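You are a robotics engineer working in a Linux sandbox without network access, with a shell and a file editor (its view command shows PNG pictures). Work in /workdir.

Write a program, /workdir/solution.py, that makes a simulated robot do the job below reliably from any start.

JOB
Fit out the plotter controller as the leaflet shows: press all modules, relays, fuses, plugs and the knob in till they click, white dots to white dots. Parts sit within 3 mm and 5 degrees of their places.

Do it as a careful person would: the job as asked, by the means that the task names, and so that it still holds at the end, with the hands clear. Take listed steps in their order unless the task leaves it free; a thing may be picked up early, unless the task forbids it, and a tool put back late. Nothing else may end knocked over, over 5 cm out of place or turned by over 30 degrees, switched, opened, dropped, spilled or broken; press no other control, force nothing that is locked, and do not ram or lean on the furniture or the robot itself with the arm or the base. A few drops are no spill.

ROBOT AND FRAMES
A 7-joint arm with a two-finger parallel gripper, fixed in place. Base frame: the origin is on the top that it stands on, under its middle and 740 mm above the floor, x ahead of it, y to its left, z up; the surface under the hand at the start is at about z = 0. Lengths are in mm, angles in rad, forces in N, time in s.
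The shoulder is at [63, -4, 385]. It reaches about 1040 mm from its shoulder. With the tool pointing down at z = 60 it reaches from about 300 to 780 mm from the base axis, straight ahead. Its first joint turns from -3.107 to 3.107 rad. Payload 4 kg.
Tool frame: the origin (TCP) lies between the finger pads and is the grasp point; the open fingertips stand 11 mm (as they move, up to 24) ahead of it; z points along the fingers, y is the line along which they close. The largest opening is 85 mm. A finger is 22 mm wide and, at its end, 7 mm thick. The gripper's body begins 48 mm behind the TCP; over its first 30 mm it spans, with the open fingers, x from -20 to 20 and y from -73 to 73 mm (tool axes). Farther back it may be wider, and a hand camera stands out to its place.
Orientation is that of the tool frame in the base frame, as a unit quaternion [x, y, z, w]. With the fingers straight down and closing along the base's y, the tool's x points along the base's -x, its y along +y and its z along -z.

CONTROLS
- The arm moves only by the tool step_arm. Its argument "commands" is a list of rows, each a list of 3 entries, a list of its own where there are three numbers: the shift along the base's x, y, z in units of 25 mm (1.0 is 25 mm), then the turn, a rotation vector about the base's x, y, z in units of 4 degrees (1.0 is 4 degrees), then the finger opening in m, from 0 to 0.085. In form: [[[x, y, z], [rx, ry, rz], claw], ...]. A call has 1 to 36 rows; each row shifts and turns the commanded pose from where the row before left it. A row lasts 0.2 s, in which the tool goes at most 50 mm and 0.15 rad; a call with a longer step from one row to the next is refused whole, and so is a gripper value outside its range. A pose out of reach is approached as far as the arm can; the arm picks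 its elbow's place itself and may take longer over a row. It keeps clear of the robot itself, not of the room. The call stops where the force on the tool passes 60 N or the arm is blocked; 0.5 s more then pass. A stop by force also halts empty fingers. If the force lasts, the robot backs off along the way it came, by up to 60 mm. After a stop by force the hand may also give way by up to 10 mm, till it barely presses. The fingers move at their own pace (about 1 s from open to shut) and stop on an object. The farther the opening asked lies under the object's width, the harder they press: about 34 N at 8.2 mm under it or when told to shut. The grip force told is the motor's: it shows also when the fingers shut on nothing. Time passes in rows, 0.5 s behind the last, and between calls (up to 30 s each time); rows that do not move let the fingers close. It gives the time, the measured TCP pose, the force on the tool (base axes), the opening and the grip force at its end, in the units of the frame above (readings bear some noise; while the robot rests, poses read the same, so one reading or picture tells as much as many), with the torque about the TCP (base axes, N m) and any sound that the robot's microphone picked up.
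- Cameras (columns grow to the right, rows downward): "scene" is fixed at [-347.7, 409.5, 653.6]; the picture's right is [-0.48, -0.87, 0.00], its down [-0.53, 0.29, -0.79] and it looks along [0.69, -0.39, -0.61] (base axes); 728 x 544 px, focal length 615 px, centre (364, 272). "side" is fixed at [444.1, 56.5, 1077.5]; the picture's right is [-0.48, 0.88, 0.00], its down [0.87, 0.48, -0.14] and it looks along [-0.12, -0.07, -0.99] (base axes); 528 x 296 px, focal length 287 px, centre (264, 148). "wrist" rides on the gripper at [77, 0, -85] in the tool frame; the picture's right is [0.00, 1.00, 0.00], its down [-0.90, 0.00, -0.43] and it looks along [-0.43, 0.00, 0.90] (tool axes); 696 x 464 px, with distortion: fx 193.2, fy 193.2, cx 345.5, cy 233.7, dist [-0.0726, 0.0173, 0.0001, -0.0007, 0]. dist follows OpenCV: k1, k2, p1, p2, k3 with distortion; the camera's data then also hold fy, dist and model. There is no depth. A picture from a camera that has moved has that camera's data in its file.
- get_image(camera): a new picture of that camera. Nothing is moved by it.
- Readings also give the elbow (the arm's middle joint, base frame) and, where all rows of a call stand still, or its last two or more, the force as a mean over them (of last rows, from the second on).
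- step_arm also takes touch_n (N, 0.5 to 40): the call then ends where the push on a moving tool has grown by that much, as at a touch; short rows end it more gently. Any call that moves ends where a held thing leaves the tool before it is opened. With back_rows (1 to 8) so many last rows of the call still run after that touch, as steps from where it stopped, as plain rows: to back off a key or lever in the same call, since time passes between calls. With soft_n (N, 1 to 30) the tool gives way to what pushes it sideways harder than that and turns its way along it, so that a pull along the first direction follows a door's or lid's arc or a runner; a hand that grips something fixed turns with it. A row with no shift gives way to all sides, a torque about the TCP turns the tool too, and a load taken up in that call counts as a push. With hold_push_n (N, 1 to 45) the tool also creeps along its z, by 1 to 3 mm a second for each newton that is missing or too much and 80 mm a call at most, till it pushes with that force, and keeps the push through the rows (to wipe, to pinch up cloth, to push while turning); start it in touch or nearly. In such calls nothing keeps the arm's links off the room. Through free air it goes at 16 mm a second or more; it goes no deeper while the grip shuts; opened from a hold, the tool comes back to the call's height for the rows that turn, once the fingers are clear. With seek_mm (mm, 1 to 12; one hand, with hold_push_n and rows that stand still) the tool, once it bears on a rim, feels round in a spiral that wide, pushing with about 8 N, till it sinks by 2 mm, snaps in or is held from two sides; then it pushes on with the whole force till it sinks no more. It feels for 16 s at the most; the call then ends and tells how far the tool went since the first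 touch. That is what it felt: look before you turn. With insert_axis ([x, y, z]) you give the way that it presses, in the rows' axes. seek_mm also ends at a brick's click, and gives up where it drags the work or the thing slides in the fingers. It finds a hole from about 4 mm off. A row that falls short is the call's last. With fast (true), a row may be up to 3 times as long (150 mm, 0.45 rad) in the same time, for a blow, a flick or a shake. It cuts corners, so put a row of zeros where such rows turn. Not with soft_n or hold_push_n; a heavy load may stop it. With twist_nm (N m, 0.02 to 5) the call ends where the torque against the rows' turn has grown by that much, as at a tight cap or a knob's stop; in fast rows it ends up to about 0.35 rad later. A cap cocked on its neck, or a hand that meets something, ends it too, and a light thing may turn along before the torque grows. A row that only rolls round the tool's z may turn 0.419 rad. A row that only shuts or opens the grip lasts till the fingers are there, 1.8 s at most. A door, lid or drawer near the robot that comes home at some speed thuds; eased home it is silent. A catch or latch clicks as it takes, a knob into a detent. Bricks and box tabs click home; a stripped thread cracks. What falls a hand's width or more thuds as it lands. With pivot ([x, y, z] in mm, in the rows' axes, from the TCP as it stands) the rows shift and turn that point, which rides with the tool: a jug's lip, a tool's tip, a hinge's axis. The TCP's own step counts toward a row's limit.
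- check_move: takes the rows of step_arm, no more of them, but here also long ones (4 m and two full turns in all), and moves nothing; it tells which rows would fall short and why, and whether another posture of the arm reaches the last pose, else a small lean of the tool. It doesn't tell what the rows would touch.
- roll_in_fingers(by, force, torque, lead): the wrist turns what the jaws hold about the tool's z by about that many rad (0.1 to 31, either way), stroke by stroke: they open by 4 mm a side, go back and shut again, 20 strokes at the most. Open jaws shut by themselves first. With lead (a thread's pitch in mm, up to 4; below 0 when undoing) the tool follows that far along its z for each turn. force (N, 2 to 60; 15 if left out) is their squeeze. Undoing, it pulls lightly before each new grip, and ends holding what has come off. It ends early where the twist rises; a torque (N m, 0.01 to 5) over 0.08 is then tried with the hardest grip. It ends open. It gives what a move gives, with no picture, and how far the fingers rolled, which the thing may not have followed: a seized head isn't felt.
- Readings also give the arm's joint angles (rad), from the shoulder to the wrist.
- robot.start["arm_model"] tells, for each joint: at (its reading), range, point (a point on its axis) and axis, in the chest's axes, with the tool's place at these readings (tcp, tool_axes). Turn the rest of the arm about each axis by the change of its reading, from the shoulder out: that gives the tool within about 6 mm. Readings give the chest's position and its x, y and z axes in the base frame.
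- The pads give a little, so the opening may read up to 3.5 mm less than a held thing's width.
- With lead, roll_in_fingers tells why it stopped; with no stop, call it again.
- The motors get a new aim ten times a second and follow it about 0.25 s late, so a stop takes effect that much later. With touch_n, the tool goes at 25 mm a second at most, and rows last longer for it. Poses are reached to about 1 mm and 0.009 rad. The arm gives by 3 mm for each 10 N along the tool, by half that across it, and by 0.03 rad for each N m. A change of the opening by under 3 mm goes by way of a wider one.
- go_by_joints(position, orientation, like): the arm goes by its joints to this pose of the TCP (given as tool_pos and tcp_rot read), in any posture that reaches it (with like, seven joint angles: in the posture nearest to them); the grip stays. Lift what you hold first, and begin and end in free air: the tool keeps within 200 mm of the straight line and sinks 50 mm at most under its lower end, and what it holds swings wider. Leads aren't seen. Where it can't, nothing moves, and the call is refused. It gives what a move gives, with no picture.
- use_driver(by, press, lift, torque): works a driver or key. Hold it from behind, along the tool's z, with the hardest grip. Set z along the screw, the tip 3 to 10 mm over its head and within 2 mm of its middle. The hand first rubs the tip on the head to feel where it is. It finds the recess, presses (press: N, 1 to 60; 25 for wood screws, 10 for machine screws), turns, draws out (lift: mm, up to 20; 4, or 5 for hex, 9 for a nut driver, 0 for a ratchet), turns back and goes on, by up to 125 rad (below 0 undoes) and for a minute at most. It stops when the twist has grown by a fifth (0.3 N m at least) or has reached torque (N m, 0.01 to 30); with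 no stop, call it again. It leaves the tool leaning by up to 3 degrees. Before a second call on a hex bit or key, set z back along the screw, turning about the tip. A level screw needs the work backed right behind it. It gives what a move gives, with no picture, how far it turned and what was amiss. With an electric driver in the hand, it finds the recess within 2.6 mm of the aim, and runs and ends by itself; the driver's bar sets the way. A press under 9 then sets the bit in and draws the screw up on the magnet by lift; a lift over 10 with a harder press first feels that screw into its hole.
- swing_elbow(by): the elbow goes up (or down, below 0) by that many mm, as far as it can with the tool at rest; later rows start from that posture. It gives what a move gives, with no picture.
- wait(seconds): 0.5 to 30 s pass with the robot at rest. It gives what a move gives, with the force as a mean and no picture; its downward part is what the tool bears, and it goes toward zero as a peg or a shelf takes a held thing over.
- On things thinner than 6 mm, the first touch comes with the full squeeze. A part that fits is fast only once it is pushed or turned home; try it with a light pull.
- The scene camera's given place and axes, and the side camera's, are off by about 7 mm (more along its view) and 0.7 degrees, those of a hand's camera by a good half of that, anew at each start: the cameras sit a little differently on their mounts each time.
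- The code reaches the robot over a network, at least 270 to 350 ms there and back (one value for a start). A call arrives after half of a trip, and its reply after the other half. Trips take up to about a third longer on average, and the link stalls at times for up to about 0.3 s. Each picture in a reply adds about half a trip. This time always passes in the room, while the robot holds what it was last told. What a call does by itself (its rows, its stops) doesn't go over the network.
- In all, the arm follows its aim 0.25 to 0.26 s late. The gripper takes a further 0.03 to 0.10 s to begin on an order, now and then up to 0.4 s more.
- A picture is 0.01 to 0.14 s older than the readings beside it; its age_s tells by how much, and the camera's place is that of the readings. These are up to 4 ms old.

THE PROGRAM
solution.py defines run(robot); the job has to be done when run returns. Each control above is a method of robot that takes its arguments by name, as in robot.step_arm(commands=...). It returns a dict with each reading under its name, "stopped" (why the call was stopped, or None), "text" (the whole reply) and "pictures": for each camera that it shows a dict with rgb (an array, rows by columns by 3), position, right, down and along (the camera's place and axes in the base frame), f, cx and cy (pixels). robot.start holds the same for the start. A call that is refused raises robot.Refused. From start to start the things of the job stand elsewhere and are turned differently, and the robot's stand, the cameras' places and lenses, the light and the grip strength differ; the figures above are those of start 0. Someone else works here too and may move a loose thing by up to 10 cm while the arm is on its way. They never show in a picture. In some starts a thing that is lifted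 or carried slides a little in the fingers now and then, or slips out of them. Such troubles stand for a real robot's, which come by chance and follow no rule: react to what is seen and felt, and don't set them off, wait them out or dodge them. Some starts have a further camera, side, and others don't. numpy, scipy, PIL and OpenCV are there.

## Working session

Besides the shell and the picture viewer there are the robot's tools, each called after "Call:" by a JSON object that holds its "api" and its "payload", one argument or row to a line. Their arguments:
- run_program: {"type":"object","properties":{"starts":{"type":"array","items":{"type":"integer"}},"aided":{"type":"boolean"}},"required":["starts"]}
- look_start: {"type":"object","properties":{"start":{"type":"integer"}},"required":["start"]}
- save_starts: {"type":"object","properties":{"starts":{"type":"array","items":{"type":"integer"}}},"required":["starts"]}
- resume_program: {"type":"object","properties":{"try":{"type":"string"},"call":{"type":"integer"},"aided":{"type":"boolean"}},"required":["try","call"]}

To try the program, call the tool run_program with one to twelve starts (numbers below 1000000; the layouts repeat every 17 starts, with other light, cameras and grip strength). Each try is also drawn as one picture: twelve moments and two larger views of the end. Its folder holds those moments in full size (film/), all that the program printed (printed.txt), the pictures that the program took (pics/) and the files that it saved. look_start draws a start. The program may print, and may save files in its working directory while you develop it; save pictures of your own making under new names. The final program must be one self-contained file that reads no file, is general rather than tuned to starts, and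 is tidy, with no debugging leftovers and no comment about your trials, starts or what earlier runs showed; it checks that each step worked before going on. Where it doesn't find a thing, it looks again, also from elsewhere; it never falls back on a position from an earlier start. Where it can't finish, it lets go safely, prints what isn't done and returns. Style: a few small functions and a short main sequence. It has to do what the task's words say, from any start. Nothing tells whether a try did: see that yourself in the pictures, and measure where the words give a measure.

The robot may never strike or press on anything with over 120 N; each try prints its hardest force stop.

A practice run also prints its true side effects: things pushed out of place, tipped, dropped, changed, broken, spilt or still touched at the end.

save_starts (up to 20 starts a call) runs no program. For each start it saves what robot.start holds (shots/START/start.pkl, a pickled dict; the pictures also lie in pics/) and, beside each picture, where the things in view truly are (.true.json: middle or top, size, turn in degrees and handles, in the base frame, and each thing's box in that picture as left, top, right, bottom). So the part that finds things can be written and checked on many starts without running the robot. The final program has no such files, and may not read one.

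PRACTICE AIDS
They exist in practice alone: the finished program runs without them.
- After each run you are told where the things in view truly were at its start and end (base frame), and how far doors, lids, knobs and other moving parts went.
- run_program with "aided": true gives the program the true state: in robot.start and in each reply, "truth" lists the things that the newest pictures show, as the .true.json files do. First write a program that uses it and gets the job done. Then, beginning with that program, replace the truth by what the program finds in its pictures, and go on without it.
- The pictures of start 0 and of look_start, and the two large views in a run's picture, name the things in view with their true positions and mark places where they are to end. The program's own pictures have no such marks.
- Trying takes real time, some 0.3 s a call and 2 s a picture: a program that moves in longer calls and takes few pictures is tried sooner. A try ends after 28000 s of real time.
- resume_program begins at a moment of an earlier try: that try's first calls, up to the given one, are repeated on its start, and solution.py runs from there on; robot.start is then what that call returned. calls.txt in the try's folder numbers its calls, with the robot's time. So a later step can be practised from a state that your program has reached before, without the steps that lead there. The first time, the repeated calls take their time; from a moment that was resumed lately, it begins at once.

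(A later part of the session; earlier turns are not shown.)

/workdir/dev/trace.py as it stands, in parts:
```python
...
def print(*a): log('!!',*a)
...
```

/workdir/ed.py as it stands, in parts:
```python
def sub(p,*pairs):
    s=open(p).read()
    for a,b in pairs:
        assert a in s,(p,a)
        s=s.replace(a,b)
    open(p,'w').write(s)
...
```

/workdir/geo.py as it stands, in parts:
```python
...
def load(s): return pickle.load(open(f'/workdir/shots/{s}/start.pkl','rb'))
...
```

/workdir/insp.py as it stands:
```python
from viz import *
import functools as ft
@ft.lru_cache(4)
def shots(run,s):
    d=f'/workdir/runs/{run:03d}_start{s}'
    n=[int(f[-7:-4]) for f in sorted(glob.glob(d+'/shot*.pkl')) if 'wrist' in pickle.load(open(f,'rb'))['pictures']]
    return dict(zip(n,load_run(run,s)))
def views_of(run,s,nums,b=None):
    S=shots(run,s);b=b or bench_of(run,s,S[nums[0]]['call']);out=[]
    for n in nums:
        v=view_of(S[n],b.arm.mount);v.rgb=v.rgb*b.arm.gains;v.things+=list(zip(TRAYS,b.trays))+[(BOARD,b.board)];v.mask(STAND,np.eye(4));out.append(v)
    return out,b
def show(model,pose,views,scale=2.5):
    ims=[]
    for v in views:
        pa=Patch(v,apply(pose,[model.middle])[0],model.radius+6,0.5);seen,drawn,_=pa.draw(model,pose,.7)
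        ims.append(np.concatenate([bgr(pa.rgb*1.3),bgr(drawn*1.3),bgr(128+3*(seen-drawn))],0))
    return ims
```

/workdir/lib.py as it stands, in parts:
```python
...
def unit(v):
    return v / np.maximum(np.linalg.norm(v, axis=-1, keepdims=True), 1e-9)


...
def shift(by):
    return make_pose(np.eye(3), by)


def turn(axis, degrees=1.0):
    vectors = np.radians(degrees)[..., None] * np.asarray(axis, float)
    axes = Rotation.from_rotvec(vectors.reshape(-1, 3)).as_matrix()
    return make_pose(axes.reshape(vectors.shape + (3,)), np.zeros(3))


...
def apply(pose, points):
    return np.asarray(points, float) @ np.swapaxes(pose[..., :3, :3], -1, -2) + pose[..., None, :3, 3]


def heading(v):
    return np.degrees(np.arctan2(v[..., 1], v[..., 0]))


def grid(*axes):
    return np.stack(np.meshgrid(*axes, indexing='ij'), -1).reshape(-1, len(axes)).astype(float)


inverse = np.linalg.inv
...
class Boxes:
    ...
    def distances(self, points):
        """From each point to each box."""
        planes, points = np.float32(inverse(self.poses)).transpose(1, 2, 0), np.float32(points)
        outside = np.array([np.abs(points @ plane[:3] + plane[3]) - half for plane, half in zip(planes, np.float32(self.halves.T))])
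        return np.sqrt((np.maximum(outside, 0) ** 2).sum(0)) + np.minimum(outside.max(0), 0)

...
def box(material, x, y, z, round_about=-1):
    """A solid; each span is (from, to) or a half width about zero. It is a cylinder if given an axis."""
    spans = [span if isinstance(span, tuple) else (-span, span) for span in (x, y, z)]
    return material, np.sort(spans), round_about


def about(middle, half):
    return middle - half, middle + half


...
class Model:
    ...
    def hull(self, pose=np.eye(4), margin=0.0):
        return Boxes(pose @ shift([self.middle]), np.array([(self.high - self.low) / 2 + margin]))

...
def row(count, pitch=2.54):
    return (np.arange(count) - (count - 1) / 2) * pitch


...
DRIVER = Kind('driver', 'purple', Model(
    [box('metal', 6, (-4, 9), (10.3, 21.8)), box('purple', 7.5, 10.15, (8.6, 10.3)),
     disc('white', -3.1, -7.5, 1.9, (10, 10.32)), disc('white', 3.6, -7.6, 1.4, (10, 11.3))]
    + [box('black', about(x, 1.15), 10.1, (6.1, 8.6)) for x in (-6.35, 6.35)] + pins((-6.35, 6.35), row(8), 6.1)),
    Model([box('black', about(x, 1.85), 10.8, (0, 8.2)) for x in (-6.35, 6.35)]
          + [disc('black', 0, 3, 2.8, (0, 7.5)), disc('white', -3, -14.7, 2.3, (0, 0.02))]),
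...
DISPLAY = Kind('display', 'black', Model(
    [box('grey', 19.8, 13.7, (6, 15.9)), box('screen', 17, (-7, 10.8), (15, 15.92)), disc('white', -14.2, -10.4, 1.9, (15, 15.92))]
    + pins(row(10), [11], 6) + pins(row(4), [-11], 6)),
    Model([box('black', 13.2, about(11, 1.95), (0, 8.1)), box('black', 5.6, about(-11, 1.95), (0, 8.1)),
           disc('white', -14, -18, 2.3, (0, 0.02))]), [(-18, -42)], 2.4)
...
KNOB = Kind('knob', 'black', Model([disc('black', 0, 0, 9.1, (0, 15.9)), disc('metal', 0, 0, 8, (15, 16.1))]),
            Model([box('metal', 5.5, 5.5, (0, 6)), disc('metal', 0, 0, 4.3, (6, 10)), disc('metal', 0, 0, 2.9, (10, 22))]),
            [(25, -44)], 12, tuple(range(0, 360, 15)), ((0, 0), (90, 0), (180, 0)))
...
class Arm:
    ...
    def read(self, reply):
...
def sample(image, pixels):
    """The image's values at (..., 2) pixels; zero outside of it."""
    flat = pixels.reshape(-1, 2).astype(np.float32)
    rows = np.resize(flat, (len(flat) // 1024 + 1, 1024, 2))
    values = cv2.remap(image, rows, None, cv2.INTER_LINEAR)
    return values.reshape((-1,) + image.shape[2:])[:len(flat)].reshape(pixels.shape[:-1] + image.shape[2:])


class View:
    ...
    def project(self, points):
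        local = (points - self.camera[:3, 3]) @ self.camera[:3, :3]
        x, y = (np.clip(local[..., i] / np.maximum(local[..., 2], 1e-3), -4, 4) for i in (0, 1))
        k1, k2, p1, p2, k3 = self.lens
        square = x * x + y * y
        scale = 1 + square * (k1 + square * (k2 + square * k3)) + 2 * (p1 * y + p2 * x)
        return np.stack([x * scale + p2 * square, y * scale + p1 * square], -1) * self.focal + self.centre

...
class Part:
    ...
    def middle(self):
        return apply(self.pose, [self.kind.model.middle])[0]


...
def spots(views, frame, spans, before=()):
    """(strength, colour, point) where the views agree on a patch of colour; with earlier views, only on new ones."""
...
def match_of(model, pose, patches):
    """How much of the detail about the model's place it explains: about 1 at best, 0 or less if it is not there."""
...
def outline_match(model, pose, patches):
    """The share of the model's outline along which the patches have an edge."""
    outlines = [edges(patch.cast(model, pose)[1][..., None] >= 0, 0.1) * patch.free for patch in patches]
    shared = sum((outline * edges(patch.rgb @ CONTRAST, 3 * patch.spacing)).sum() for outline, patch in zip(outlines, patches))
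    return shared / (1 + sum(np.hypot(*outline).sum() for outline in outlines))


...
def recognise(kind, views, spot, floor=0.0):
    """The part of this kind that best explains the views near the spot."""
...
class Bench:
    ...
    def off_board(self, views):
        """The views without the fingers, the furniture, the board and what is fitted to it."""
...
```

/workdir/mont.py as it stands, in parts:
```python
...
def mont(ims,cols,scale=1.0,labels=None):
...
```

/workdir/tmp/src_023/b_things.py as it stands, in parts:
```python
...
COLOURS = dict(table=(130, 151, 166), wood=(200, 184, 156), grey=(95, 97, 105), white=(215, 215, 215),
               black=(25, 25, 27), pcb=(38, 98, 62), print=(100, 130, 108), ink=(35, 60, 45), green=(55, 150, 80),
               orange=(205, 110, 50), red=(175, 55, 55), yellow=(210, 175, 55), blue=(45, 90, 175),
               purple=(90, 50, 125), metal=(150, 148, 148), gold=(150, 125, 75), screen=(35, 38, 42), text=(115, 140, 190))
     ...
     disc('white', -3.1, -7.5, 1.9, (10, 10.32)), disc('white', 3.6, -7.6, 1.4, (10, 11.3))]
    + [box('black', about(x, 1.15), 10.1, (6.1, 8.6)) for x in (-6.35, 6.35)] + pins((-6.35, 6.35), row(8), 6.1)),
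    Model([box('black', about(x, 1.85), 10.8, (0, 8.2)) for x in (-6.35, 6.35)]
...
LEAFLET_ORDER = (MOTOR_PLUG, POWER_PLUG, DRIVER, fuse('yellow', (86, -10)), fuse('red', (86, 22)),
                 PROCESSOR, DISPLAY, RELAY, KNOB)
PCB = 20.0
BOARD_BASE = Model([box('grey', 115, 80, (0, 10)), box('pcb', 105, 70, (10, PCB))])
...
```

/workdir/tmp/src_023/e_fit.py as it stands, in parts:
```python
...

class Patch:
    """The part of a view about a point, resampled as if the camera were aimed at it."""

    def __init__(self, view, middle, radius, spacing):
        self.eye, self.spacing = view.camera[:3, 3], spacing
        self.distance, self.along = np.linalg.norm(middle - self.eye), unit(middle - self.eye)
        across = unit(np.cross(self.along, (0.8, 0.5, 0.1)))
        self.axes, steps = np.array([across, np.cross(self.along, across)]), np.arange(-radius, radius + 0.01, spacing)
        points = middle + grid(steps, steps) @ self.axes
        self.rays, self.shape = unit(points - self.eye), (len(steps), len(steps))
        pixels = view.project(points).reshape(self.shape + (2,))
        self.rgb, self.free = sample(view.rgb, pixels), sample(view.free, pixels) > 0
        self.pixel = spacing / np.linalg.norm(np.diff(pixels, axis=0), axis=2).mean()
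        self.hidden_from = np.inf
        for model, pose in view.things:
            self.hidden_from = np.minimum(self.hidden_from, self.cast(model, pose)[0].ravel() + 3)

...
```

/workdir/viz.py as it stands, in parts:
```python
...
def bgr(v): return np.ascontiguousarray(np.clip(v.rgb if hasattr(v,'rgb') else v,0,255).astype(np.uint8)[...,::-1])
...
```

View /workdir/tmp/a.png

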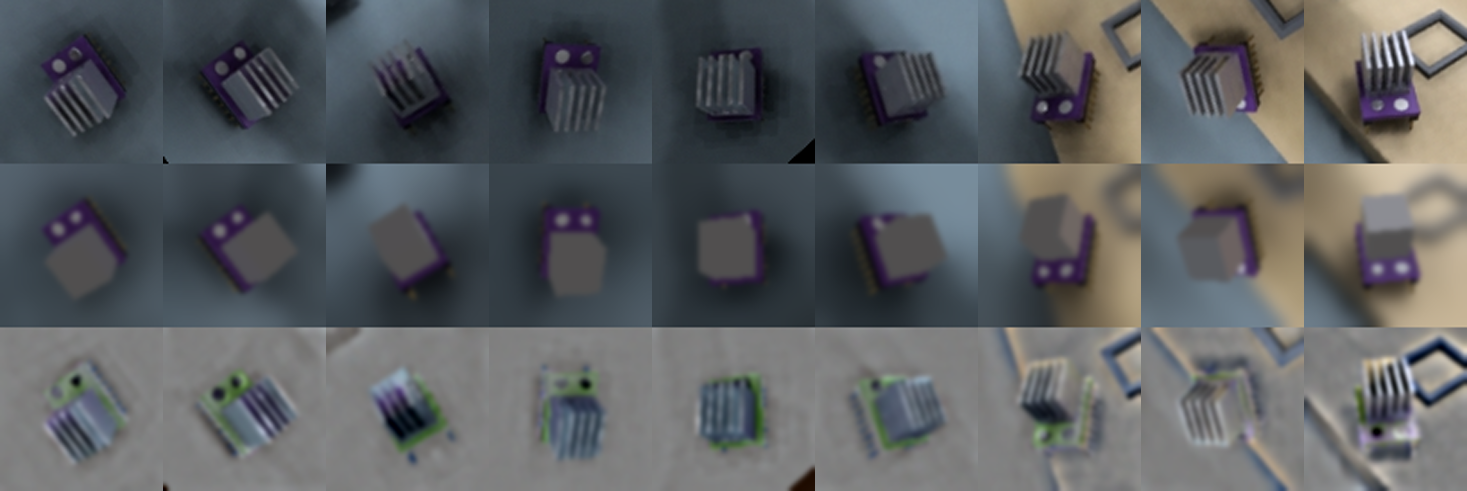

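```bash
cd /workdir; export OMP_NUM_THREADS=1 OPENBLAS_NUM_THREADS=1; cat > mkinsp.py <<'EOF'
"""index of inspections in the logs"""
import re,glob,pickle,numpy as np
out=[]
for d in sorted(glob.glob('runs/02[1-9]_*')+glob.glob('runs/03*')):
    run,s=map(int,re.findall(r'\d+',d));cur=None
    try: L=open(d+'/log.txt').read().splitlines()
    except FileNotFoundError: continue
    for l in L:
        if l.startswith('>> inspect'):
            m=re.match(r'>> inspect (\w+) \[(.*)\]',l);cur=dict(run=run,s=s,colour=m[1],spot=np.array(m[2].split(),float),shots=[],recs=[]);out.append(cur)
        elif l.startswith(('>>','==')): cur=None
        elif cur is not None and ' shot ' in l: cur['shots'].append(int(l.split()[2]))
        elif cur is not None and l.startswith('  rec'):
            m=re.match(r'  rec (\d) ([a-z ]+) \[(.*?)\] yaw (\S+) up \[(.*?)\] m (\S+) lead (\S+)',l)
            cur['recs'].append(dict(n=int(m[1]),kind=m[2],mid=np.array(m[3].split(),float),yaw=float(m[4]),up=np.array(m[5].split(),float),m=float(m[6]),lead=float(m[7])))
    # a find is true if something was later held from there
    held=[];last=None
    for l in L:
        if l.startswith('== '):
            m=re.match(r'== ([a-z ]+) \[(.*?)\] yaw (\S+) up \[(.*?)\]',l);last=(m[1],np.array(m[2].split(),float),float(m[3]),np.array(m[4].split(),float))
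        elif l.startswith('  held'): held.append(last)
    for c in out:
        if (c['run'],c['s'])==(run,s) and c['recs']:
            c['true']=next((h for h in held for r in c['recs'] if r['kind']==h[0] and np.linalg.norm(r['mid']-h[1])<6),None)
out=[c for c in out if c['recs']]
pickle.dump(out,open('tmp/insp.pkl','wb'))
print(len(out),sum(c['true'] is not None for c in out))
import collections
by=collections.defaultdict(list)
for c in out:
    if c['true']: by[c['true'][0]].append(max(r['m'] for r in c['recs'] if r['n']<=3 and r['kind']==c['true'][0]))
for k,v in by.items(): print(k,len(v),np.sort(v)[:8],np.median(v))
for c in out:
    if not c['true']:
        r=max(c['recs'],key=lambda r:r['m'])
        if r['m']>.3: print('   other',c['run'],c['s'],c['shots'],r['kind'],r['mid'],r['m'],r['lead'])
EOF
python3 mkinsp.py
```

```text
744 634
motor plug 150 [0.65 0.66 0.67 0.67 0.67 0.68 0.69 0.69] 0.81
power plug 38 [0.59 0.61 0.71 0.72 0.73 0.76 0.78 0.78] 0.81
driver 173 [0.19 0.22 0.26 0.26 0.3  0.32 0.33 0.35] 0.66
yellow fuse 36 [0.46 0.62 0.64 0.65 0.68 0.68 0.69 0.71] 0.75
processor 42 [0.68 0.72 0.72 0.73 0.73 0.75 0.75 0.75] 0.79
relay 82 [0.48 0.56 0.58 0.64 0.64 0.67 0.69 0.7 ] 0.77
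display 38 [0.61 0.65 0.7  0.71 0.72 0.72 0.72 0.73] 0.8
knob 37 [0.79 0.8  0.8  0.83 0.84 0.84 0.85 0.85] 0.87
red fuse 38 [0.68 0.7  0.71 0.71 0.73 0.73 0.73 0.74] 0.78
   other 21 1000 [52, 53, 54] red fuse [531.7 114.9   2.4] 0.79 8.6
   other 21 1005 [46, 47, 48] yellow fuse [354.9  76.3  11.4] 0.73 7.0
   other 21 1005 [52, 53, 54] red fuse [380.9 264.3   6.4] 0.74 9.1
   other 21 1005 [58, 59, 60] relay [361.7  11.5  10.9] 0.75 19.8
   other 21 1005 [88, 89, 90] yellow fuse [336.  133.5  11.4] 0.71 11.2
   other 21 1005 [95, 96, 97] yellow fuse [336.3 133.6  11.4] 0.73 6.2
   other 21 1005 [101, 102, 103, 104, 105] yellow fuse [341.9  46.7  11.4] 0.63 2.8
   other 21 1005 [110, 111, 112] yellow fuse [341.6  46.8  11.4] 0.67 8.0
   other 21 1005 [117, 118, 119] yellow fuse [341.9  46.6  11.4] 0.63 8.4
   other 21 1005 [124, 125, 126] yellow fuse [341.8  46.6  11.4] 0.64 7.8
   other 21 1005 [131, 132, 133] yellow fuse [341.9  46.7  11.4] 0.58 7.1
   other 21 1005 [138, 139, 140] yellow fuse [341.6  46.6  11.4] 0.69 7.2
   other 21 1005 [171, 172, 173, 174] knob [357.4 536.3   9.1] 0.78 4.5
   other 21 1006 [52, 53, 54] red fuse [ 114.1 -169.8   11.4] 0.81 11.9
   other 21 1007 [52, 53, 54] red fuse [ 129.4 -396.8    2.4] 0.79 9.0
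   other 21 1008 [46, 47, 48] yellow fuse [186.6 -93.2   2.4] 0.73 7.3
   other 21 1008 [61, 62, 63] knob [ 98.8 -85.7   8. ] 0.59 3.2
   other 21 1008 [64, 65, 66] knob [ 171.3 -162.5    2. ] 0.59 5.4
   other 21 1008 [70, 71, 72, 73, 74] knob [ 231.7 -205.6    7.4] 0.68 0.7
   other 21 1008 [103, 104, 105] yellow fuse [202.  -73.    2.4] 0.78 5.2
   other 21 1008 [109, 110, 111] yellow fuse [220.6 -71.6   2.4] 0.75 5.4
   other 21 1012 [44, 45, 46] yellow fuse [183.6 284.8   2.4] 0.78 11.7
   other 21 1012 [47, 48, 49] red fuse [358.4 153.5  11.4] 0.77 9.0
   other 21 1012 [90, 91, 92] motor plug [338.6 480.6  33.8] 0.77 10.7
   other 21 1016 [40, 41, 42] driver [545.7 757.5  10.9] 0.71 10.7
   other 21 1016 [84, 85, 86] driver [523.5 742.8  10.1] 0.71 6.4
   other 21 1016 [92, 93, 94] driver [449.7 745.5  10.1] 0.69 4.6
   other 21 1016 [98, 99, 100] driver [444.1 658.4  10.1] 0.56 5.9
   other 22 1001 [70, 71, 72, 73, 74] display [95.9 82.7  8. ] 0.39 0.0
   other 22 1001 [78, 79, 80, 81, 82] knob [ 231.5 -206.8    7.4] 0.54 0.3
   other 22 1001 [83, 84, 85, 86, 87] display [475.4  -8.6   4.2] 0.64 4.4
   other 22 1001 [88, 89, 90, 91, 92] knob [ 182.  -257.7    8.1] 0.47 2.4
   other 22 1001 [132, 133, 134, 135, 136] knob [611.1  77.8   9.1] 0.51 3.3
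   other 22 1001 [137, 138, 139, 140] display [ 6.467e+02  1.038e+02 -3.000e-01] 0.44 4.5
   other 22 1001 [165, 166, 167, 168] display [426.9  42.1   1. ] 0.36 3.8
   other 22 1001 [169, 170, 171, 172] knob [ 328.3 -177.7   -4.6] 0.34 5.7
   other 22 1003 [39, 40, 41, 42, 43] power plug [565.9  -4.6  11. ] 0.52 0.2
   other 22 1003 [62, 63, 64] red fuse [561.9  -2.1  13.4] 0.72 9.8
   other 22 1003 [110, 111, 112] red fuse [564.6   4.3  11.4] 0.7 9.5
   other 22 1009 [52, 53, 54] red fuse [ 235.1 -226.6    2.4] 0.77 4.9
   other 22 1009 [64, 65, 66, 67] display [ 658.  -384.3    2.6] 0.41 1.0
   other 22 1010 [25, 26, 27] motor plug [ 345.8 -139.1   20. ] 0.78 7.0
   other 22 1022 [53, 54, 55] red fuse [380.8 264.3   6.5] 0.79 12.7
   other 22 1022 [93, 94, 95] red fuse [382.9 266.5   2.4] 0.76 9.2
   other 22 1023 [53, 54, 55] red fuse [ 114.1 -170.    11.4] 0.82 9.8
   other 22 1025 [46, 47, 48] yellow fuse [186.3 -93.4   2.4] 0.7 7.2
   other 22 1025 [66, 67, 68, 69, 70] knob [107.9 -74.1  18.1] 0.63 0.5
   other 22 1029 [48, 49, 50] yellow fuse [184.1 285.1   2.4] 0.73 3.9
   other 22 1029 [54, 55, 56] red fuse [358.9 153.4  11.4] 0.68 7.1
   other 22 1032 [52, 53, 54] red fuse [ 320.6 -235.6    2.4] 0.86 12.1
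   other 22 1032 [69, 70, 71, 72, 73] knob [ 850.7 -231.2    5.7] 0.5 35.0
   other 22 1033 [28, 29, 30] motor plug [219.2 192.2  20. ] 0.84 10.9
   other 22 1033 [37, 38, 39] driver [545.8 757.6  10.9] 0.72 8.8
   other 22 1039 [46, 47, 48] yellow fuse [354.8  76.3  11.4] 0.61 8.7
   other 22 1039 [49, 50, 51] red fuse [380.8 264.6   6.6] 0.63 7.4
   other 22 1039 [99, 100, 101] red fuse [382.3 266.8   2.4] 0.72 10.1
   other 23 2001 [22, 23, 24] motor plug [  61.8 -259.    11. ] 0.63 5.8
   other 23 2001 [54, 55, 56] red fuse [ 320.8 -235.7    2.4] 0.73 5.3
   other 23 2001 [114, 115, 116] red fuse [ 326.2 -203.4    2.4] 0.8 10.1
   other 23 2001 [121, 122, 123] red fuse [ 328.7 -181.7    2.4] 0.76 9.1
   other 23 2002 [37, 38, 39] driver [546.4 757.6  10.9] 0.58 11.1
   other 23 2002 [83, 84, 85] driver [520.6 798.1  10.9] 0.7 10.3
   other 23 2003 [53, 54, 55] red fuse [531.7 114.4   2.4] 0.82 8.4
   other 23 2006 [54, 55, 56] red fuse [562.3  -2.   13.6] 0.81 12.9
   other 23 2006 [63, 64, 65, 66, 67] knob [ 46.2 310.8  14.5] 0.53 2.5
   other 23 2006 [68, 69, 70, 71] display [113.5  80.8  22.7] 0.4 0.1
   other 23 2006 [75, 76, 77, 78, 79] knob [ 441.7 -109.9    8.1] 0.61 0.9
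   other 23 2006 [80, 81, 82, 83, 84] display [291.2 167.2  13.7] 0.42 2.2
   other 23 2006 [85, 86, 87, 88, 89] knob [ 83.1 -99.1  18.1] 0.42 1.8
   other 23 2006 [90, 91, 92, 93, 94] knob [ 584.2 -143.2    8. ] 0.42 0.0
   other 23 2006 [95, 96, 97, 98] display [294.6 173.2  16.3] 0.38 2.0
   other 23 2006 [132, 133, 134] red fuse [565.2   5.   11.4] 0.78 9.2
   other 23 2008 [47, 48, 49, 50, 51] yellow fuse [354.9  76.1  11.4] 0.49 6.1
   other 23 2008 [55, 56, 57] red fuse [381.2 264.1   6.6] 0.65 10.6
   other 23 2008 [269, 270, 271] red fuse [382.3 266.7   2.4] 0.7 8.6
   other 23 2008 [290, 291, 292, 293, 294] relay [164.6 469.6  26.6] 0.71 0.2
   other 23 2009 [49, 50, 51] red fuse [ 114.1 -169.9   11.4] 0.81 13.0
   other 23 2010 [22, 23, 24, 25] motor plug [  35.6 -206.9    6. ] 0.54 2.5
   other 23 2010 [51, 52, 53] red fuse [ 129.4 -396.5    2.4] 0.82 9.2
   other 23 2010 [126, 127, 128] red fuse [ 131.9 -399.4    2.4] 0.82 5.4
   other 23 2011 [46, 47, 48, 49, 50] yellow fuse [186.6 -93.2   2.4] 0.74 1.5
```

```bash
cd /workdir; export OMP_NUM_THREADS=1 OPENBLAS_NUM_THREADS=1; grep -vE "^\s+#" runs/023_start2006/log.txt | grep -E "black|display|knob|^!!" | cut -c1-130 | head -64; cat > e.py <<'EOF'
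from insp import *
I=pickle.load(open('tmp/insp.pkl','rb'))
acc=[];side=[];front=[]
for c in I:
    if c['true'] and c['true'][0]=='driver' and c['run']==23 and c['true'][3][2]>.99 and c['s']<2005:
        V,b=views_of(c['run'],c['s'],c['shots']);_,m,yaw,_=c['true'];P=shift(m)@turn(Z,yaw)@shift(-DRIVER.model.middle)
        for v in V:
            e=unit(apply(inverse(P),[v.camera[:3,3]])[0])
            acc.append(sample(v.rgb,v.project(apply(P,grid(row(161,.1),row(201,.1)+2.5,[21.8])))).reshape(161,201,3))
            if e[1]<-.3: front.append(sample(v.rgb,v.project(apply(P,grid(row(161,.1),[-4],row(201,.1)+16)))).reshape(161,201,3))
            if e[1]>.3: side.append(sample(v.rgb,v.project(apply(P,grid(row(161,.1),[9],row(201,.1)+16)))).reshape(161,201,3))
A=[np.mean(a,0) for a in (acc,front,side)]
for a in A: print(a[:,70:130].mean((1,2))[::4].round())
cv2.imwrite('tmp/a.png',mont([bgr(a*1.3) for a in A],3,2))
EOF
python3 e.py
```

```text
>> inspect black [ 57. 312.  20.]
  rec 3 display [ 31.3 326.3  13.7] yaw -124.0 up [ 0. -1.  0.] m 0.09 lead 1.1 4.5 
  rec 3 knob [ 45.9 312.8  16.4] yaw 2.1 up [ 0.25  0.93 -0.27] m 0.36 lead 1.4 2.6 
  rec 4 knob [ 46.1 310.9  14.4] yaw 5.4 up [ 0.35  0.94 -0.03] m 0.47 lead 1.3 3.1 
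  rec 5 knob [ 46.2 310.8  14.5] yaw -173.3 up [-0.35 -0.94 -0.  ] m 0.53 lead 2.5 4.2 
>> inspect black [ 90. 106.  20.]
  rec 3 display [113.5  80.8  22.7] yaw -87.0 up [ 0. -1.  0.] m 0.40 lead 0.1 4.0 
  rec 3 knob [115.9  86.6  17.1] yaw 6.5 up [-0.  0. -1.] m 0.16 lead 0.5 2.2 
  rec 4 display [117.3  68.6  17. ] yaw -84.0 up [ 0.  0. -1.] m 0.26 lead 0.7 5.5 
>> inspect black [132. 240.  20.]
  rec 3 display [134.4 241.5   6.3] yaw -168.5 up [0.96 0.27 0.04] m 0.25 lead 0.6 5.6 
  rec 3 knob [131.2 241.2  17. ] yaw -0.0 up [0. 0. 1.] m 0.90 lead 40.6 2.7 
>> inspect black [ 445. -109.    4.]
  rec 3 display [ 447.9 -104.2    6.6] yaw -131.0 up [ 0.44 -0.83  0.32] m 0.16 lead 2.6 5.3 
  rec 3 knob [ 442.1 -112.5    8. ] yaw -5.7 up [-0. -0.  1.] m 0.58 lead 0.0 2.5 
  rec 4 knob [ 441.7 -109.9    8.1] yaw -4.3 up [ 0.  0. -1.] m 0.61 lead 0.9 3.3 
  rec 5 knob [ 441.7 -109.5    8.1] yaw -4.3 up [ 0.  0. -1.] m 0.59 lead 1.5 4.0 
>> inspect black [290. 168.  20.]
  rec 3 display [289.4 167.6  16.2] yaw 42.5 up [ 0.05 -0.99 -0.12] m 0.32 lead 2.5 4.8 
  rec 3 display [273.5 169.9  15.6] yaw -49.7 up [ 0.43  0.1  -0.9 ] m 0.31 lead 0.8 5.1 
  rec 3 display [274.5 170.1  29.4] yaw 81.2 up [-0.46  0.25 -0.85] m 0.05 lead 0.7 5.3 
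  rec 3 knob [277.6 157.1   9.1] yaw -29.7 up [-0.  1.  0.] m 0.18 lead 2.9 2.6 
  rec 3 knob [280.7 164.   19.6] yaw 1.3 up [ 0.2   0.23 -0.95] m 0.09 lead 3.6 2.4 
  rec 3 knob [300.7 152.3  44.1] yaw -67.5 up [0. 1. 0.] m 0.09 lead 2.1 2.6 
  rec 4 display [291.2 167.2  13.7] yaw 48.5 up [-0.04 -0.99 -0.12] m 0.42 lead 2.2 7.0 
  rec 5 display [295.2 171.4  13.7] yaw 46.3 up [ 0. -1.  0.] m 0.28 lead 0.4 9.4 
>> inspect black [  85. -103.    4.]
  rec 3 display [100.  -81.   19.8] yaw -74.6 up [-1.  0.  0.] m 0.23 lead 0.6 4.9 
  rec 3 knob [ 83.1 -99.1  18.1] yaw -83.4 up [-0.  1.  0.] m 0.42 lead 1.8 2.3 
  rec 4 knob [ 84.8 -98.   18.1] yaw -70.5 up [0. 1. 0.] m 0.33 lead 0.4 2.7 
  rec 5 knob [ 92.  -98.3   8.1] yaw -55.7 up [ 0.  0. -1.] m -0.09 lead 1.8 3.1 
>> inspect black [ 584. -140.   12.]
  rec 3 display [ 578.8 -142.7    5.7] yaw -57.4 up [ 0.96 -0.28  0.03] m 0.24 lead 1.3 5.0 
  rec 3 knob [ 584.2 -143.2    8. ] yaw -13.7 up [ 0.  0. -1.] m 0.42 lead 0.0 2.6 
  rec 4 knob [ 580.1 -139.6    9.1] yaw 49.3 up [-0.  1.  0.] m 0.42 lead 1.1 3.3 
  rec 5 knob [ 581.2 -141.2    9.1] yaw 54.0 up [0. 1. 0.] m 0.40 lead 0.2 3.8 
>> inspect black [310. 190.  20.]
  rec 3 display [294.6 173.2  16.3] yaw 47.7 up [-0.04 -0.99 -0.14] m 0.38 lead 2.0 5.1 
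  rec 3 knob [313.8 193.9   9.1] yaw 119.0 up [-0.  1.  0.] m 0.11 lead 2.7 2.5 
  rec 4 display [294.6 184.6  13.7] yaw 45.9 up [-0.  1.  0.] m 0.20 lead 0.6 7.1 
!! the fingers missed the red fuse
>> inspect black [ 51. 318.  20.]
  rec 3 display [ 54.2 306.8  13.4] yaw 4.5 up [ 0.14 -0.38  0.91] m 0.71 lead 6.6 5.2 
  rec 3 knob [ 46.7 310.5   9.1] yaw 11.1 up [0. 1. 0.] m 0.27 lead 3.7 2.7 
== display [ 54.2 306.8  13.4] yaw 4.5 up [ 0.14 -0.38  0.91] m 0.71 lead 6.6
>> pick display
!! the fingers met something
>> inspect black [ 52. 314.  20.]
  rec 3 display [ 54.  306.6  13. ] yaw 2.6 up [ 0.14 -0.34  0.93] m 0.76 lead 16.1 5.4 
  rec 3 knob [ 46.1 311.1  18.1] yaw 2.7 up [-0.  1.  0.] m 0.46 lead 1.5 3.0 
== display [ 54.  306.6  13. ] yaw 2.6 up [ 0.14 -0.34  0.93] m 0.76 lead 16.1
>> pick display
== display [ 447.  -284.8    8. ] yaw -120.0 up [0. 0. 1.] m 1.00 lead 9.0
>> pick display
>> press display
++ fitted display
== knob [131.2 241.2  17. ] yaw -0.0 up [0. 0. 1.] m 0.90 lead 40.6
>> pick knob
>> press knob
++ fitted knob
[103. 103. 103. 104. 106. 116. 126. 124. 102.  81.  75.  86. 108. 126. 121.  96.  74.  71.  84. 110. 126. 117.  91.  72.  72.  89. 116. 129. 118.  94.  79.  80.  97.
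 121. 131. 124. 111. 105. 104. 105. 105.]
[93. 94. 94. 95. 94. 88. 82. 76. 67. 61. 59. 65. 76. 80. 72. 63. 57. 56. 62. 71. 74. 69. 61. 56. 55. 62. 70. 74. 72. 66. 62. 61. 67. 75. 80. 83. 82. 77. 74. 72. 72.]
[ 81.  83.  85.  87.  90.  93.  96.  95.  90.  85.  85.  86.  90.  93.  90.  84.  81.  81.  83.  89.  92.  88.  81.  77.  78.  82.  89.  92.  88.  82.  79.  79.  84.
  92.  97.  98. 100. 102. 103. 102. 101.]
```

View /workdir/tmp/a.png

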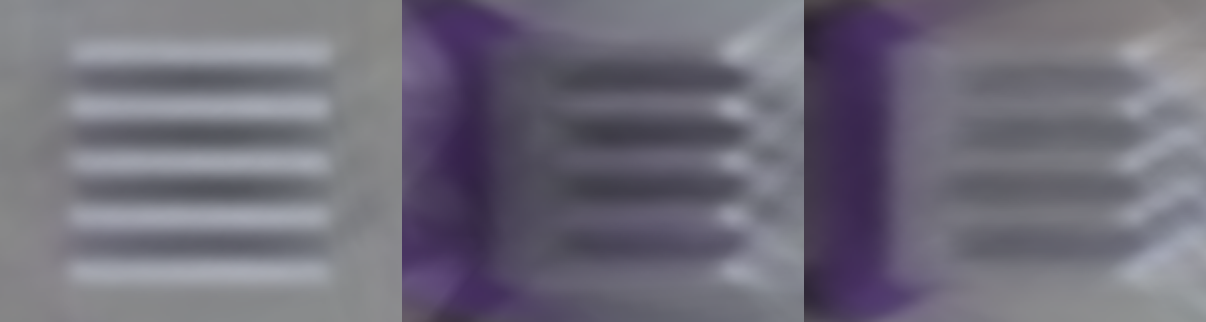

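```bash
cd /workdir; export OMP_NUM_THREADS=1 OPENBLAS_NUM_THREADS=1; cat > p.py <<'EOF'
from ed import *
sub('src/b_things.py',
("""    + [box('black', about(x, 1.15), 10.1, (6.1, 8.6))""","""    + [box('grey', about(x, 0.85), (-4.02, 9.02), (14, 21.82)) for x in row(4, 2.75)]
    + [box('black', about(x, 1.15), 10.1, (6.1, 8.6))"""))
sub('src/e_fit.py',
("""class Patch:""",'''def lit(rgb):
    """The picture of a part, brightened if what the part lies on is in the shade."""
    floors, usual = np.float32([COLOURS[name] for name in ('table', 'wood', 'pcb')]), np.median(rgb, (0, 1))
    return rgb * np.clip(0.85 * floors[np.argmax(unit(floors) @ usual)].sum() / (usual.sum() + 1), 1, 2.2)


class Patch:'''),
("self.rgb, self.free = sample(view.rgb, pixels),","self.rgb, self.free = lit(sample(view.rgb, pixels)),"))
EOF
python3 p.py; python3 build.py
cat > ev3.py <<'EOF'
from insp import *
I=pickle.load(open('tmp/insp.pkl','rb'))
def best3(c): return max((r for r in c['recs'] if r['n']<=3),key=lambda r:r['m'])
rng=np.random.default_rng(0)
sel=[c for c in I if (c['true'] and (best3(c)['m']<.6 or best3(c)['lead']<3.5 or rng.random()<.05)) or (not c['true'] and (c['colour']=='black' and (max(r['m'] for r in c['recs'])>.3) or best3(c)['m']<.6 and c['colour']!='black'))]
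if len(sys.argv)>2: sel=[c for c in I if eval(sys.argv[2])]
for c in sel[int(sys.argv[1])::2]:
    V,b=views_of(c['run'],c['s'],c['shots'][:3]);o=best3(c);spot=c['spot']
    closer=spots(b.off_board(V),shift(spot*(1,1,0)),((-60,61),(-60,61),(4,21)))
    spot=min((p for _,h,p in closer if h==c['colour'] and np.linalg.norm(p-spot)<28),key=lambda p:np.linalg.norm(p-spot),default=spot)
    floor=PCB if BOARD_BASE.hull(b.board).distances(spot*(1,1,0)+10*Z)[0]<-8 else 0
    ks=[k for k in LEAFLET_ORDER if k.colour==c['colour'] and (not c['true'] or k.name==c['true'][0])]
    p=max((recognise(k,V,spot,floor) for k in ks),key=lambda p:p.match)
    e=f"d {np.linalg.norm(p.middle-c['true'][1]):.1f} y {(heading(p.pose[:3,0])-c['true'][2]+180)%360-180:.0f} u {np.linalg.norm(p.pose[2,:3]-c['true'][3]):.1f}" if c['true'] else '-- '+o['kind']+str(p.middle.round())
    print(c['run'],c['s'],c['shots'][0],p.kind.name,f"{o['m']:.2f}>{p.match:.2f} L {o['lead']:.0f}>{p.lead:.0f}",e,flush=True)
EOF
(timeout 570 python3 ev3.py 0 > tmp/e0.txt &); timeout 570 python3 ev3.py 1 > tmp/e1.txt; sleep 5; cat tmp/e0.txt tmp/e1.txt | sort -k4,4 -s | column -c 200
```

```text
bash: column: command not found
```

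```bash
cd /workdir; pgrep -f ev3.py; cat tmp/e0.txt tmp/e1.txt | sort -k4,4 -s | paste - - -d'|'
```

```text
10599
10601
21 1008 61 display 0.59>0.09 L 3>1 -- knob[ 96. -87.  23.]|21 1011 64 display 0.80>0.75 L 17>24 d 0.1 y -0 u 0.0
22 1001 137 display 0.44>0.24 L 4>3 -- display[655. 103.   8.]|22 1001 169 display 0.34>0.32 L 6>1 -- knob[ 330. -175.    1.]
23 2006 95 display 0.38>0.29 L 2>4 -- display[312. 191.  17.]|23 2007 63 display 0.83>0.80 L 26>33 d 0.1 y 0 u 0.0
22 1001 70 display 0.37>0.21 L 2>2 -- display[106. 106.  17.]|22 1001 83 display 0.53>0.49 L 4>0 -- display[474.  -6.   8.]
22 1001 132 display 0.51>0.35 L 3>2 -- knob[616.  70.   3.]|22 1001 165 display 0.36>0.39 L 4>1 -- display[429.  40.   8.]
22 1009 64 display 0.41>0.40 L 1>5 -- display[ 654. -390.    2.]|22 1025 66 display 0.52>0.05 L 0>2 -- knob[ 91. -99.  20.]
23 2001 68 display 0.83>0.81 L 14>18 d 0.0 y 0 u 0.0|23 2006 68 display 0.40>0.29 L 0>0 -- display[78. 93. 17.]
23 2006 80 display 0.32>0.33 L 2>3 -- display[292. 169.  17.]|21 1000 40 driver 0.58>0.66 L 12>15 d 0.2 y -0 u 0.0
21 1012 34 driver 0.52>0.56 L 9>8 d 0.0 y -0 u 0.0|21 1014 34 driver 0.55>0.62 L 0>2 d 0.1 y 0 u 0.0
21 1015 40 driver 0.36>0.37 L 15>20 d 0.1 y -0 u 0.0|21 1015 122 driver 0.35>0.35 L 16>22 d 0.2 y -0 u 0.0
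21 1015 156 driver 0.39>0.42 L 9>14 d 0.1 y 0 u 0.0|21 1016 98 driver 0.56>0.55 L 6>8 -- driver[445. 658.  10.]
22 1001 37 driver 0.59>0.63 L 13>17 d 0.1 y -0 u 0.0|22 1004 40 driver 0.59>0.68 L 8>11 d 0.3 y 0 u 0.0
22 1010 34 driver 0.58>0.60 L 12>18 d 0.2 y -0 u 0.0|22 1022 43 driver 0.58>0.70 L 8>14 d 0.2 y 0 u 0.0
22 1023 40 driver 0.55>0.62 L 10>12 d 0.1 y -0 u 0.0|22 1029 37 driver 0.41>0.42 L 13>16 d 0.0 y 0 u 0.0
22 1029 107 driver 0.51>0.54 L 9>10 d 0.2 y -0 u 0.0|22 1032 37 driver 0.62>0.65 L 10>14 d 0.3 y -1 u 0.0
23 2001 34 driver 0.58>0.69 L 10>20 d 0.1 y 0 u 0.0|23 2001 43 driver 0.46>0.45 L 10>16 d 0.2 y 1 u 0.0
23 2002 37 driver 0.58>0.64 L 11>12 -- driver[546. 757.  11.]|23 2008 38 driver 0.59>0.64 L 9>12 d 0.1 y -1 u 0.0
23 2008 97 driver 0.50>0.69 L 12>19 d 0.1 y 0 u 0.0|23 2008 121 driver 0.26>0.75 L 10>12 d 0.1 y 0 u 0.0
23 2008 137 driver 0.35>0.65 L 9>10 d 0.0 y 0 u 0.0|23 2008 155 driver 0.50>0.72 L 11>13 d 0.1 y 0 u 0.0
23 2008 173 driver 0.33>0.73 L 10>19 d 0.6 y -1 u 0.0|23 2008 191 driver 0.40>0.69 L 8>12 d 0.2 y -0 u 0.0
23 2008 209 driver 0.32>0.73 L 9>16 d 0.1 y 0 u 0.0|23 2008 225 driver 0.40>0.70 L 9>10 d 0.6 y 1 u 0.0
23 2010 38 driver 0.55>0.58 L 14>22 d 0.1 y 0 u 0.0|21 1011 37 driver -0.03>0.67 L 2>17 -- driver[-90. 273.  11.]
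21 1015 37 driver 0.56>0.59 L 9>13 d 0.1 y 1 u 0.0|21 1015 98 driver 0.38>0.40 L 16>23 d 0.2 y 0 u 0.0
21 1015 146 driver 0.35>0.36 L 16>23 d 0.2 y -0 u 0.0|22 1003 47 driver 0.59>0.71 L 10>20 d 0.2 y 0 u 0.0
22 1029 42 driver 0.26>0.25 L 1>1 -- driver[243. 738.  -0.]|22 1032 43 driver 0.22>0.20 L 10>12 d 0.2 y -1 u 0.0
22 1032 104 driver 0.26>0.24 L 9>11 d 0.3 y 1 u 0.0|22 1033 90 driver 0.56>0.58 L 7>7 d 0.4 y 0 u 0.0
23 2000 34 driver 0.61>0.63 L 3>2 d 0.0 y 0 u 0.0|23 2001 37 driver 0.57>0.65 L 10>18 d 0.3 y -2 u 0.0
23 2003 34 driver 0.59>0.69 L 11>13 d 0.2 y -0 u 0.0|23 2007 40 driver 0.52>0.63 L 8>12 d 0.2 y 1 u 0.0
23 2007 90 driver 0.50>0.69 L 9>17 d 0.1 y 1 u 0.0|23 2008 34 driver 0.55>0.71 L 10>21 d 0.2 y -0 u 0.0
23 2008 41 driver 0.19>0.61 L 7>12 d 0.1 y 0 u 0.0|23 2008 112 driver 0.47>0.70 L 8>12 d 0.1 y 1 u 0.0
23 2008 128 driver 0.43>0.66 L 9>11 d 0.1 y 0 u 0.0|23 2008 146 driver 0.45>0.74 L 10>13 d 0.0 y -1 u 0.0
23 2008 164 driver 0.39>0.74 L 10>18 d 0.6 y -1 u 0.0|23 2008 182 driver 0.52>0.74 L 10>11 d 0.4 y -1 u 0.0
23 2008 200 driver 0.44>0.74 L 10>22 d 1.2 y 30 u 0.0|23 2008 218 driver 0.30>0.73 L 11>12 d 0.7 y 30 u 0.0
23 2008 234 driver 0.39>0.74 L 10>12 d 0.3 y 1 u 0.0|23 2009 34 driver 0.62>0.67 L 12>14 d 0.1 y 1 u 0.0
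23 2010 35 driver 0.58>0.70 L 14>21 d 0.2 y -0 u 0.0|23 2010 45 driver 0.59>0.64 L 14>21 d 0.0 y -0 u 0.0
21 1000 64 knob 0.86>0.78 L 23>53 d 0.1 y 172 u 0.0|21 1008 70 knob 0.66>0.60 L 1>0 -- knob[ 232. -205.    7.]
22 1001 78 knob 0.49>0.50 L 0>5 -- knob[ 234. -205.    4.]|22 1001 88 knob 0.47>0.55 L 2>8 -- knob[ 181. -259.    8.]
22 1025 61 knob 0.80>0.75 L 2>1 d 1.3 y -135 u 1.4|22 1032 69 knob 0.50>0.46 L 35>36 -- knob[ 851. -231.    6.]
23 2006 63 knob 0.36>0.51 L 1>3 -- knob[ 49. 312.  18.]|23 2006 75 knob 0.58>0.51 L 0>5 -- knob[ 443. -111.    8.]
23 2006 85 knob 0.42>0.74 L 2>1 -- knob[ 64. -91.   8.]|21 1005 171 knob 0.74>0.71 L 0>7 -- knob[358. 536.   9.]
21 1008 64 knob 0.59>0.47 L 5>1 -- knob[ 171. -159.    6.]|22 1010 64 knob 0.89>0.88 L 49>69 d 0.1 y 0 u 0.0
23 2006 90 knob 0.42>0.47 L 0>4 -- knob[ 585. -143.    8.]|21 1000 25 motor plug 0.77>0.77 L 12>20 d 0.0 y -1 u 0.0
21 1014 28 motor plug 0.80>0.80 L 17>17 d 0.0 y -0 u 0.0|22 1039 22 motor plug 0.71>0.82 L 7>13 d 0.6 y -0 u 0.0
23 2000 19 motor plug 0.79>0.78 L 8>13 d 0.1 y -0 u 0.0|23 2010 22 motor plug 0.54>0.62 L 2>5 -- motor plug[  35. -207.    6.]
23 2010 75 motor plug 0.29>0.12 L 2>4 -- motor plug[ 511. -208.   11.]|23 2010 81 motor plug 0.21>0.51 L 0>0 -- motor plug[ 383. -123.   25.]
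23 2011 71 motor plug 0.81>0.84 L 0>1 d 0.2 y -1 u 0.0|21 1000 28 motor plug 0.84>0.83 L 13>15 d 0.0 y 0 u 0.0
21 1002 28 motor plug 0.79>0.79 L 9>15 d 0.0 y 0 u 0.0|21 1007 75 motor plug 0.77>0.79 L 2>3 d 0.3 y 0 u 0.0
22 1001 22 motor plug 0.72>0.76 L 6>11 d 0.1 y 1 u 0.0|22 1003 19 motor plug 0.66>0.73 L 3>7 d 0.5 y 4 u 0.0
22 1025 19 motor plug 0.82>0.82 L 15>17 d 0.0 y -0 u 0.0|23 2005 28 motor plug -0.02>0.08 L 2>3 -- motor plug[ 411. -214.    0.]
23 2010 78 motor plug 0.21>0.37 L 1>0 -- motor plug[ 392. -208.   31.]|23 2011 86 motor plug 0.82>0.81 L 2>2 d 0.1 y 1 u 0.0
22 1003 31 power plug 0.71>0.71 L 1>2 d 0.1 y -0 u 0.0|22 1003 39 power plug 0.52>0.47 L 0>0 -- power plug[568.  -3.  11.]
23 2005 31 power plug 0.79>0.82 L 10>17 d 0.8 y 0 u 0.0|23 2008 31 power plug 0.59>0.79 L 5>14 d 0.2 y -0 u 0.0
21 1014 31 power plug 0.20>0.06 L 0>0 -- power plug[344. -81.   3.]|22 1003 36 power plug 0.04>0.13 L 0>0 -- power plug[215. 171.  11.]
23 2006 31 power plug 0.83>0.78 L 2>3 d 0.1 y 1 u 0.0|21 1007 49 red fuse 0.00>0.00 L 0>0 -- red fuse[ 647. -153.    2.]
21 1008 52 red fuse 0.81>0.82 L 12>20 d 0.0 y -0 u 0.0|21 1011 52 red fuse 0.00>0.13 L 0>11 -- red fuse[612. 243.  38.]
21 1011 131 red fuse 0.78>0.77 L 8>11 d 0.2 y 0 u 0.0|21 1015 54 red fuse 0.25>0.14 L 6>27 -- red fuse[ 301. -244.    2.]
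22 1029 137 red fuse 0.76>0.76 L 7>13 d 0.0 y 1 u 0.0|22 1039 52 red fuse 0.29>0.00 L 8>0 -- red fuse[235. 734.   2.]
21 1015 57 relay 0.64>0.74 L 1>3 d 0.3 y 2 u 0.0|22 1032 55 relay 0.73>0.71 L 1>3 d 0.2 y -0 u 0.0
22 1032 147 relay 0.78>0.76 L 3>5 d 0.1 y -0 u 0.0|23 2000 102 relay 0.70>0.50 L 2>0 d 9.3 y -178 u 0.7
23 2001 65 relay -0.02>0.01 L 15>2 -- relay[448. 133.  11.]|23 2001 145 relay 0.56>0.76 L 0>5 d 0.2 y 2 u 0.0
21 1000 58 relay 0.78>0.64 L 23>18 d 0.2 y -0 u 0.0|21 1008 55 relay 0.75>0.76 L 3>5 d 0.1 y -0 u 0.0
21 1011 55 relay 0.75>0.78 L 20>25 d 0.9 y -0 u 0.0|21 1013 106 relay 0.78>0.78 L 22>23 d 0.2 y -1 u 0.0
22 1032 63 relay 0.19>0.21 L 2>2 -- relay[533. 126.  14.]|23 2000 113 relay 0.84>0.84 L 2>3 d 0.1 y -0 u 0.0
23 2001 60 relay 0.48>0.77 L 1>4 d 0.3 y 2 u 0.0|23 2001 154 relay 0.69>0.79 L 2>5 d 0.1 y -0 u 0.0
23 2008 61 relay 0.58>0.77 L 17>24 d 0.0 y 0 u 0.0|23 2011 57 relay 0.64>0.74 L 3>6 d 0.3 y 3 u 0.0
21 1005 131 yellow fuse 0.58>0.62 L 7>15 -- yellow fuse[342.  47.  11.]|23 2003 46 yellow fuse 0.77>0.76 L 3>3 d 0.1 y 0 u 0.0
23 2008 47 yellow fuse 0.48>0.70 L 6>12 -- yellow fuse[355.  76.  11.]|23 2008 244 yellow fuse 0.46>0.71 L 2>11 d 0.3 y -1 u 0.0
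21 1016 46 yellow fuse 0.00>0.00 L 0>0 -- yellow fuse[240. 256.   2.]|22 1022 46 yellow fuse 0.65>0.59 L 2>7 d 0.1 y 0 u 0.0
```

```bash
cd /workdir; export OMP_NUM_THREADS=1 OPENBLAS_NUM_THREADS=1; cat > e.py <<'EOF'
from insp import *
I=pickle.load(open('tmp/insp.pkl','rb'))
ims=[]
for s,n,k in ((1015,40,DRIVER),(1032,43,DRIVER),(1029,37,DRIVER),(1008,70,KNOB),(2006,85,KNOB),(1005,171,KNOB),(2006,63,DISPLAY),(1025,61,KNOB)):
    c=[c for c in I if c['s']==s and c['shots'][0]==n][0];spot=c['spot']
    V,b=views_of(c['run'],s,c['shots'][:3])
    closer=spots(b.off_board(V),shift(spot*(1,1,0)),((-60,61),(-60,61),(4,21)))
    if k is DISPLAY: print(spot,closer[:6])
    spot=min((p for _,h,p in closer if h==c['colour'] and np.linalg.norm(p-spot)<28),key=lambda p:np.linalg.norm(p-spot),default=spot)
    p=recognise(k,V,spot)
    P=[Patch(v,p.middle,k.model.radius+6,.5) for v in V]
    print(s,p.middle,p.match,p.lead,match_of(k.model,p.pose,P),1.5*outline_match(k.model,p.pose,P),[round(q.distance) for q in P])
    ims+=[cv2.resize(i,(120,360)) for i in show(k.model,p.pose,V)]
cv2.imwrite('tmp/a.png',mont(ims,12,1))
EOF
python3 e.py
```

```text
1015 [ 850.8  -233.48    7.46] 0.37194884 19.856000105103064 0.7743359177639453 0.38571316 [148, 208, 202]
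1032 [ 851.3  -233.34    7.46] 0.19957486 11.746836290352348 0.7019620052646927 0.19112433 [201, 201, 195]
1029 [398.89 636.4    7.46] 0.41547748 16.18835901042004 0.7142162084460214 0.4105347 [97, 122, 156]
1008 [ 232.27 -205.25    6.86] 0.6024656121296326 0.1519398321265264 0.5989638364640963 0.7645962 [103, 107, 104]
2006 [ 64.4  -91.19   8.05] 0.73891866 0.6278436971628629 0.6542131026831285 0.3639215 [218, 228, 202]
1005 [357.58 536.37   9.1 ] 0.7139108447664821 7.429652853880754 0.7097768075222461 1.0116739 [94, 123, 122]
[ 57. 312.  20.] [(np.float64(0.6326394503210407), 'black', array([ 49., 312.,  12.]))]
2006 [ 53.37 312.69   9.1 ] 0.20759988 1.1230452591292135 0.5912124471921564 0.20473674 [110, 110, 169]
1025 [639.88 204.61   8.05] 0.7490210932822869 0.8344143920329827 0.7503956878788656 0.737896 [122, 155, 158]
```

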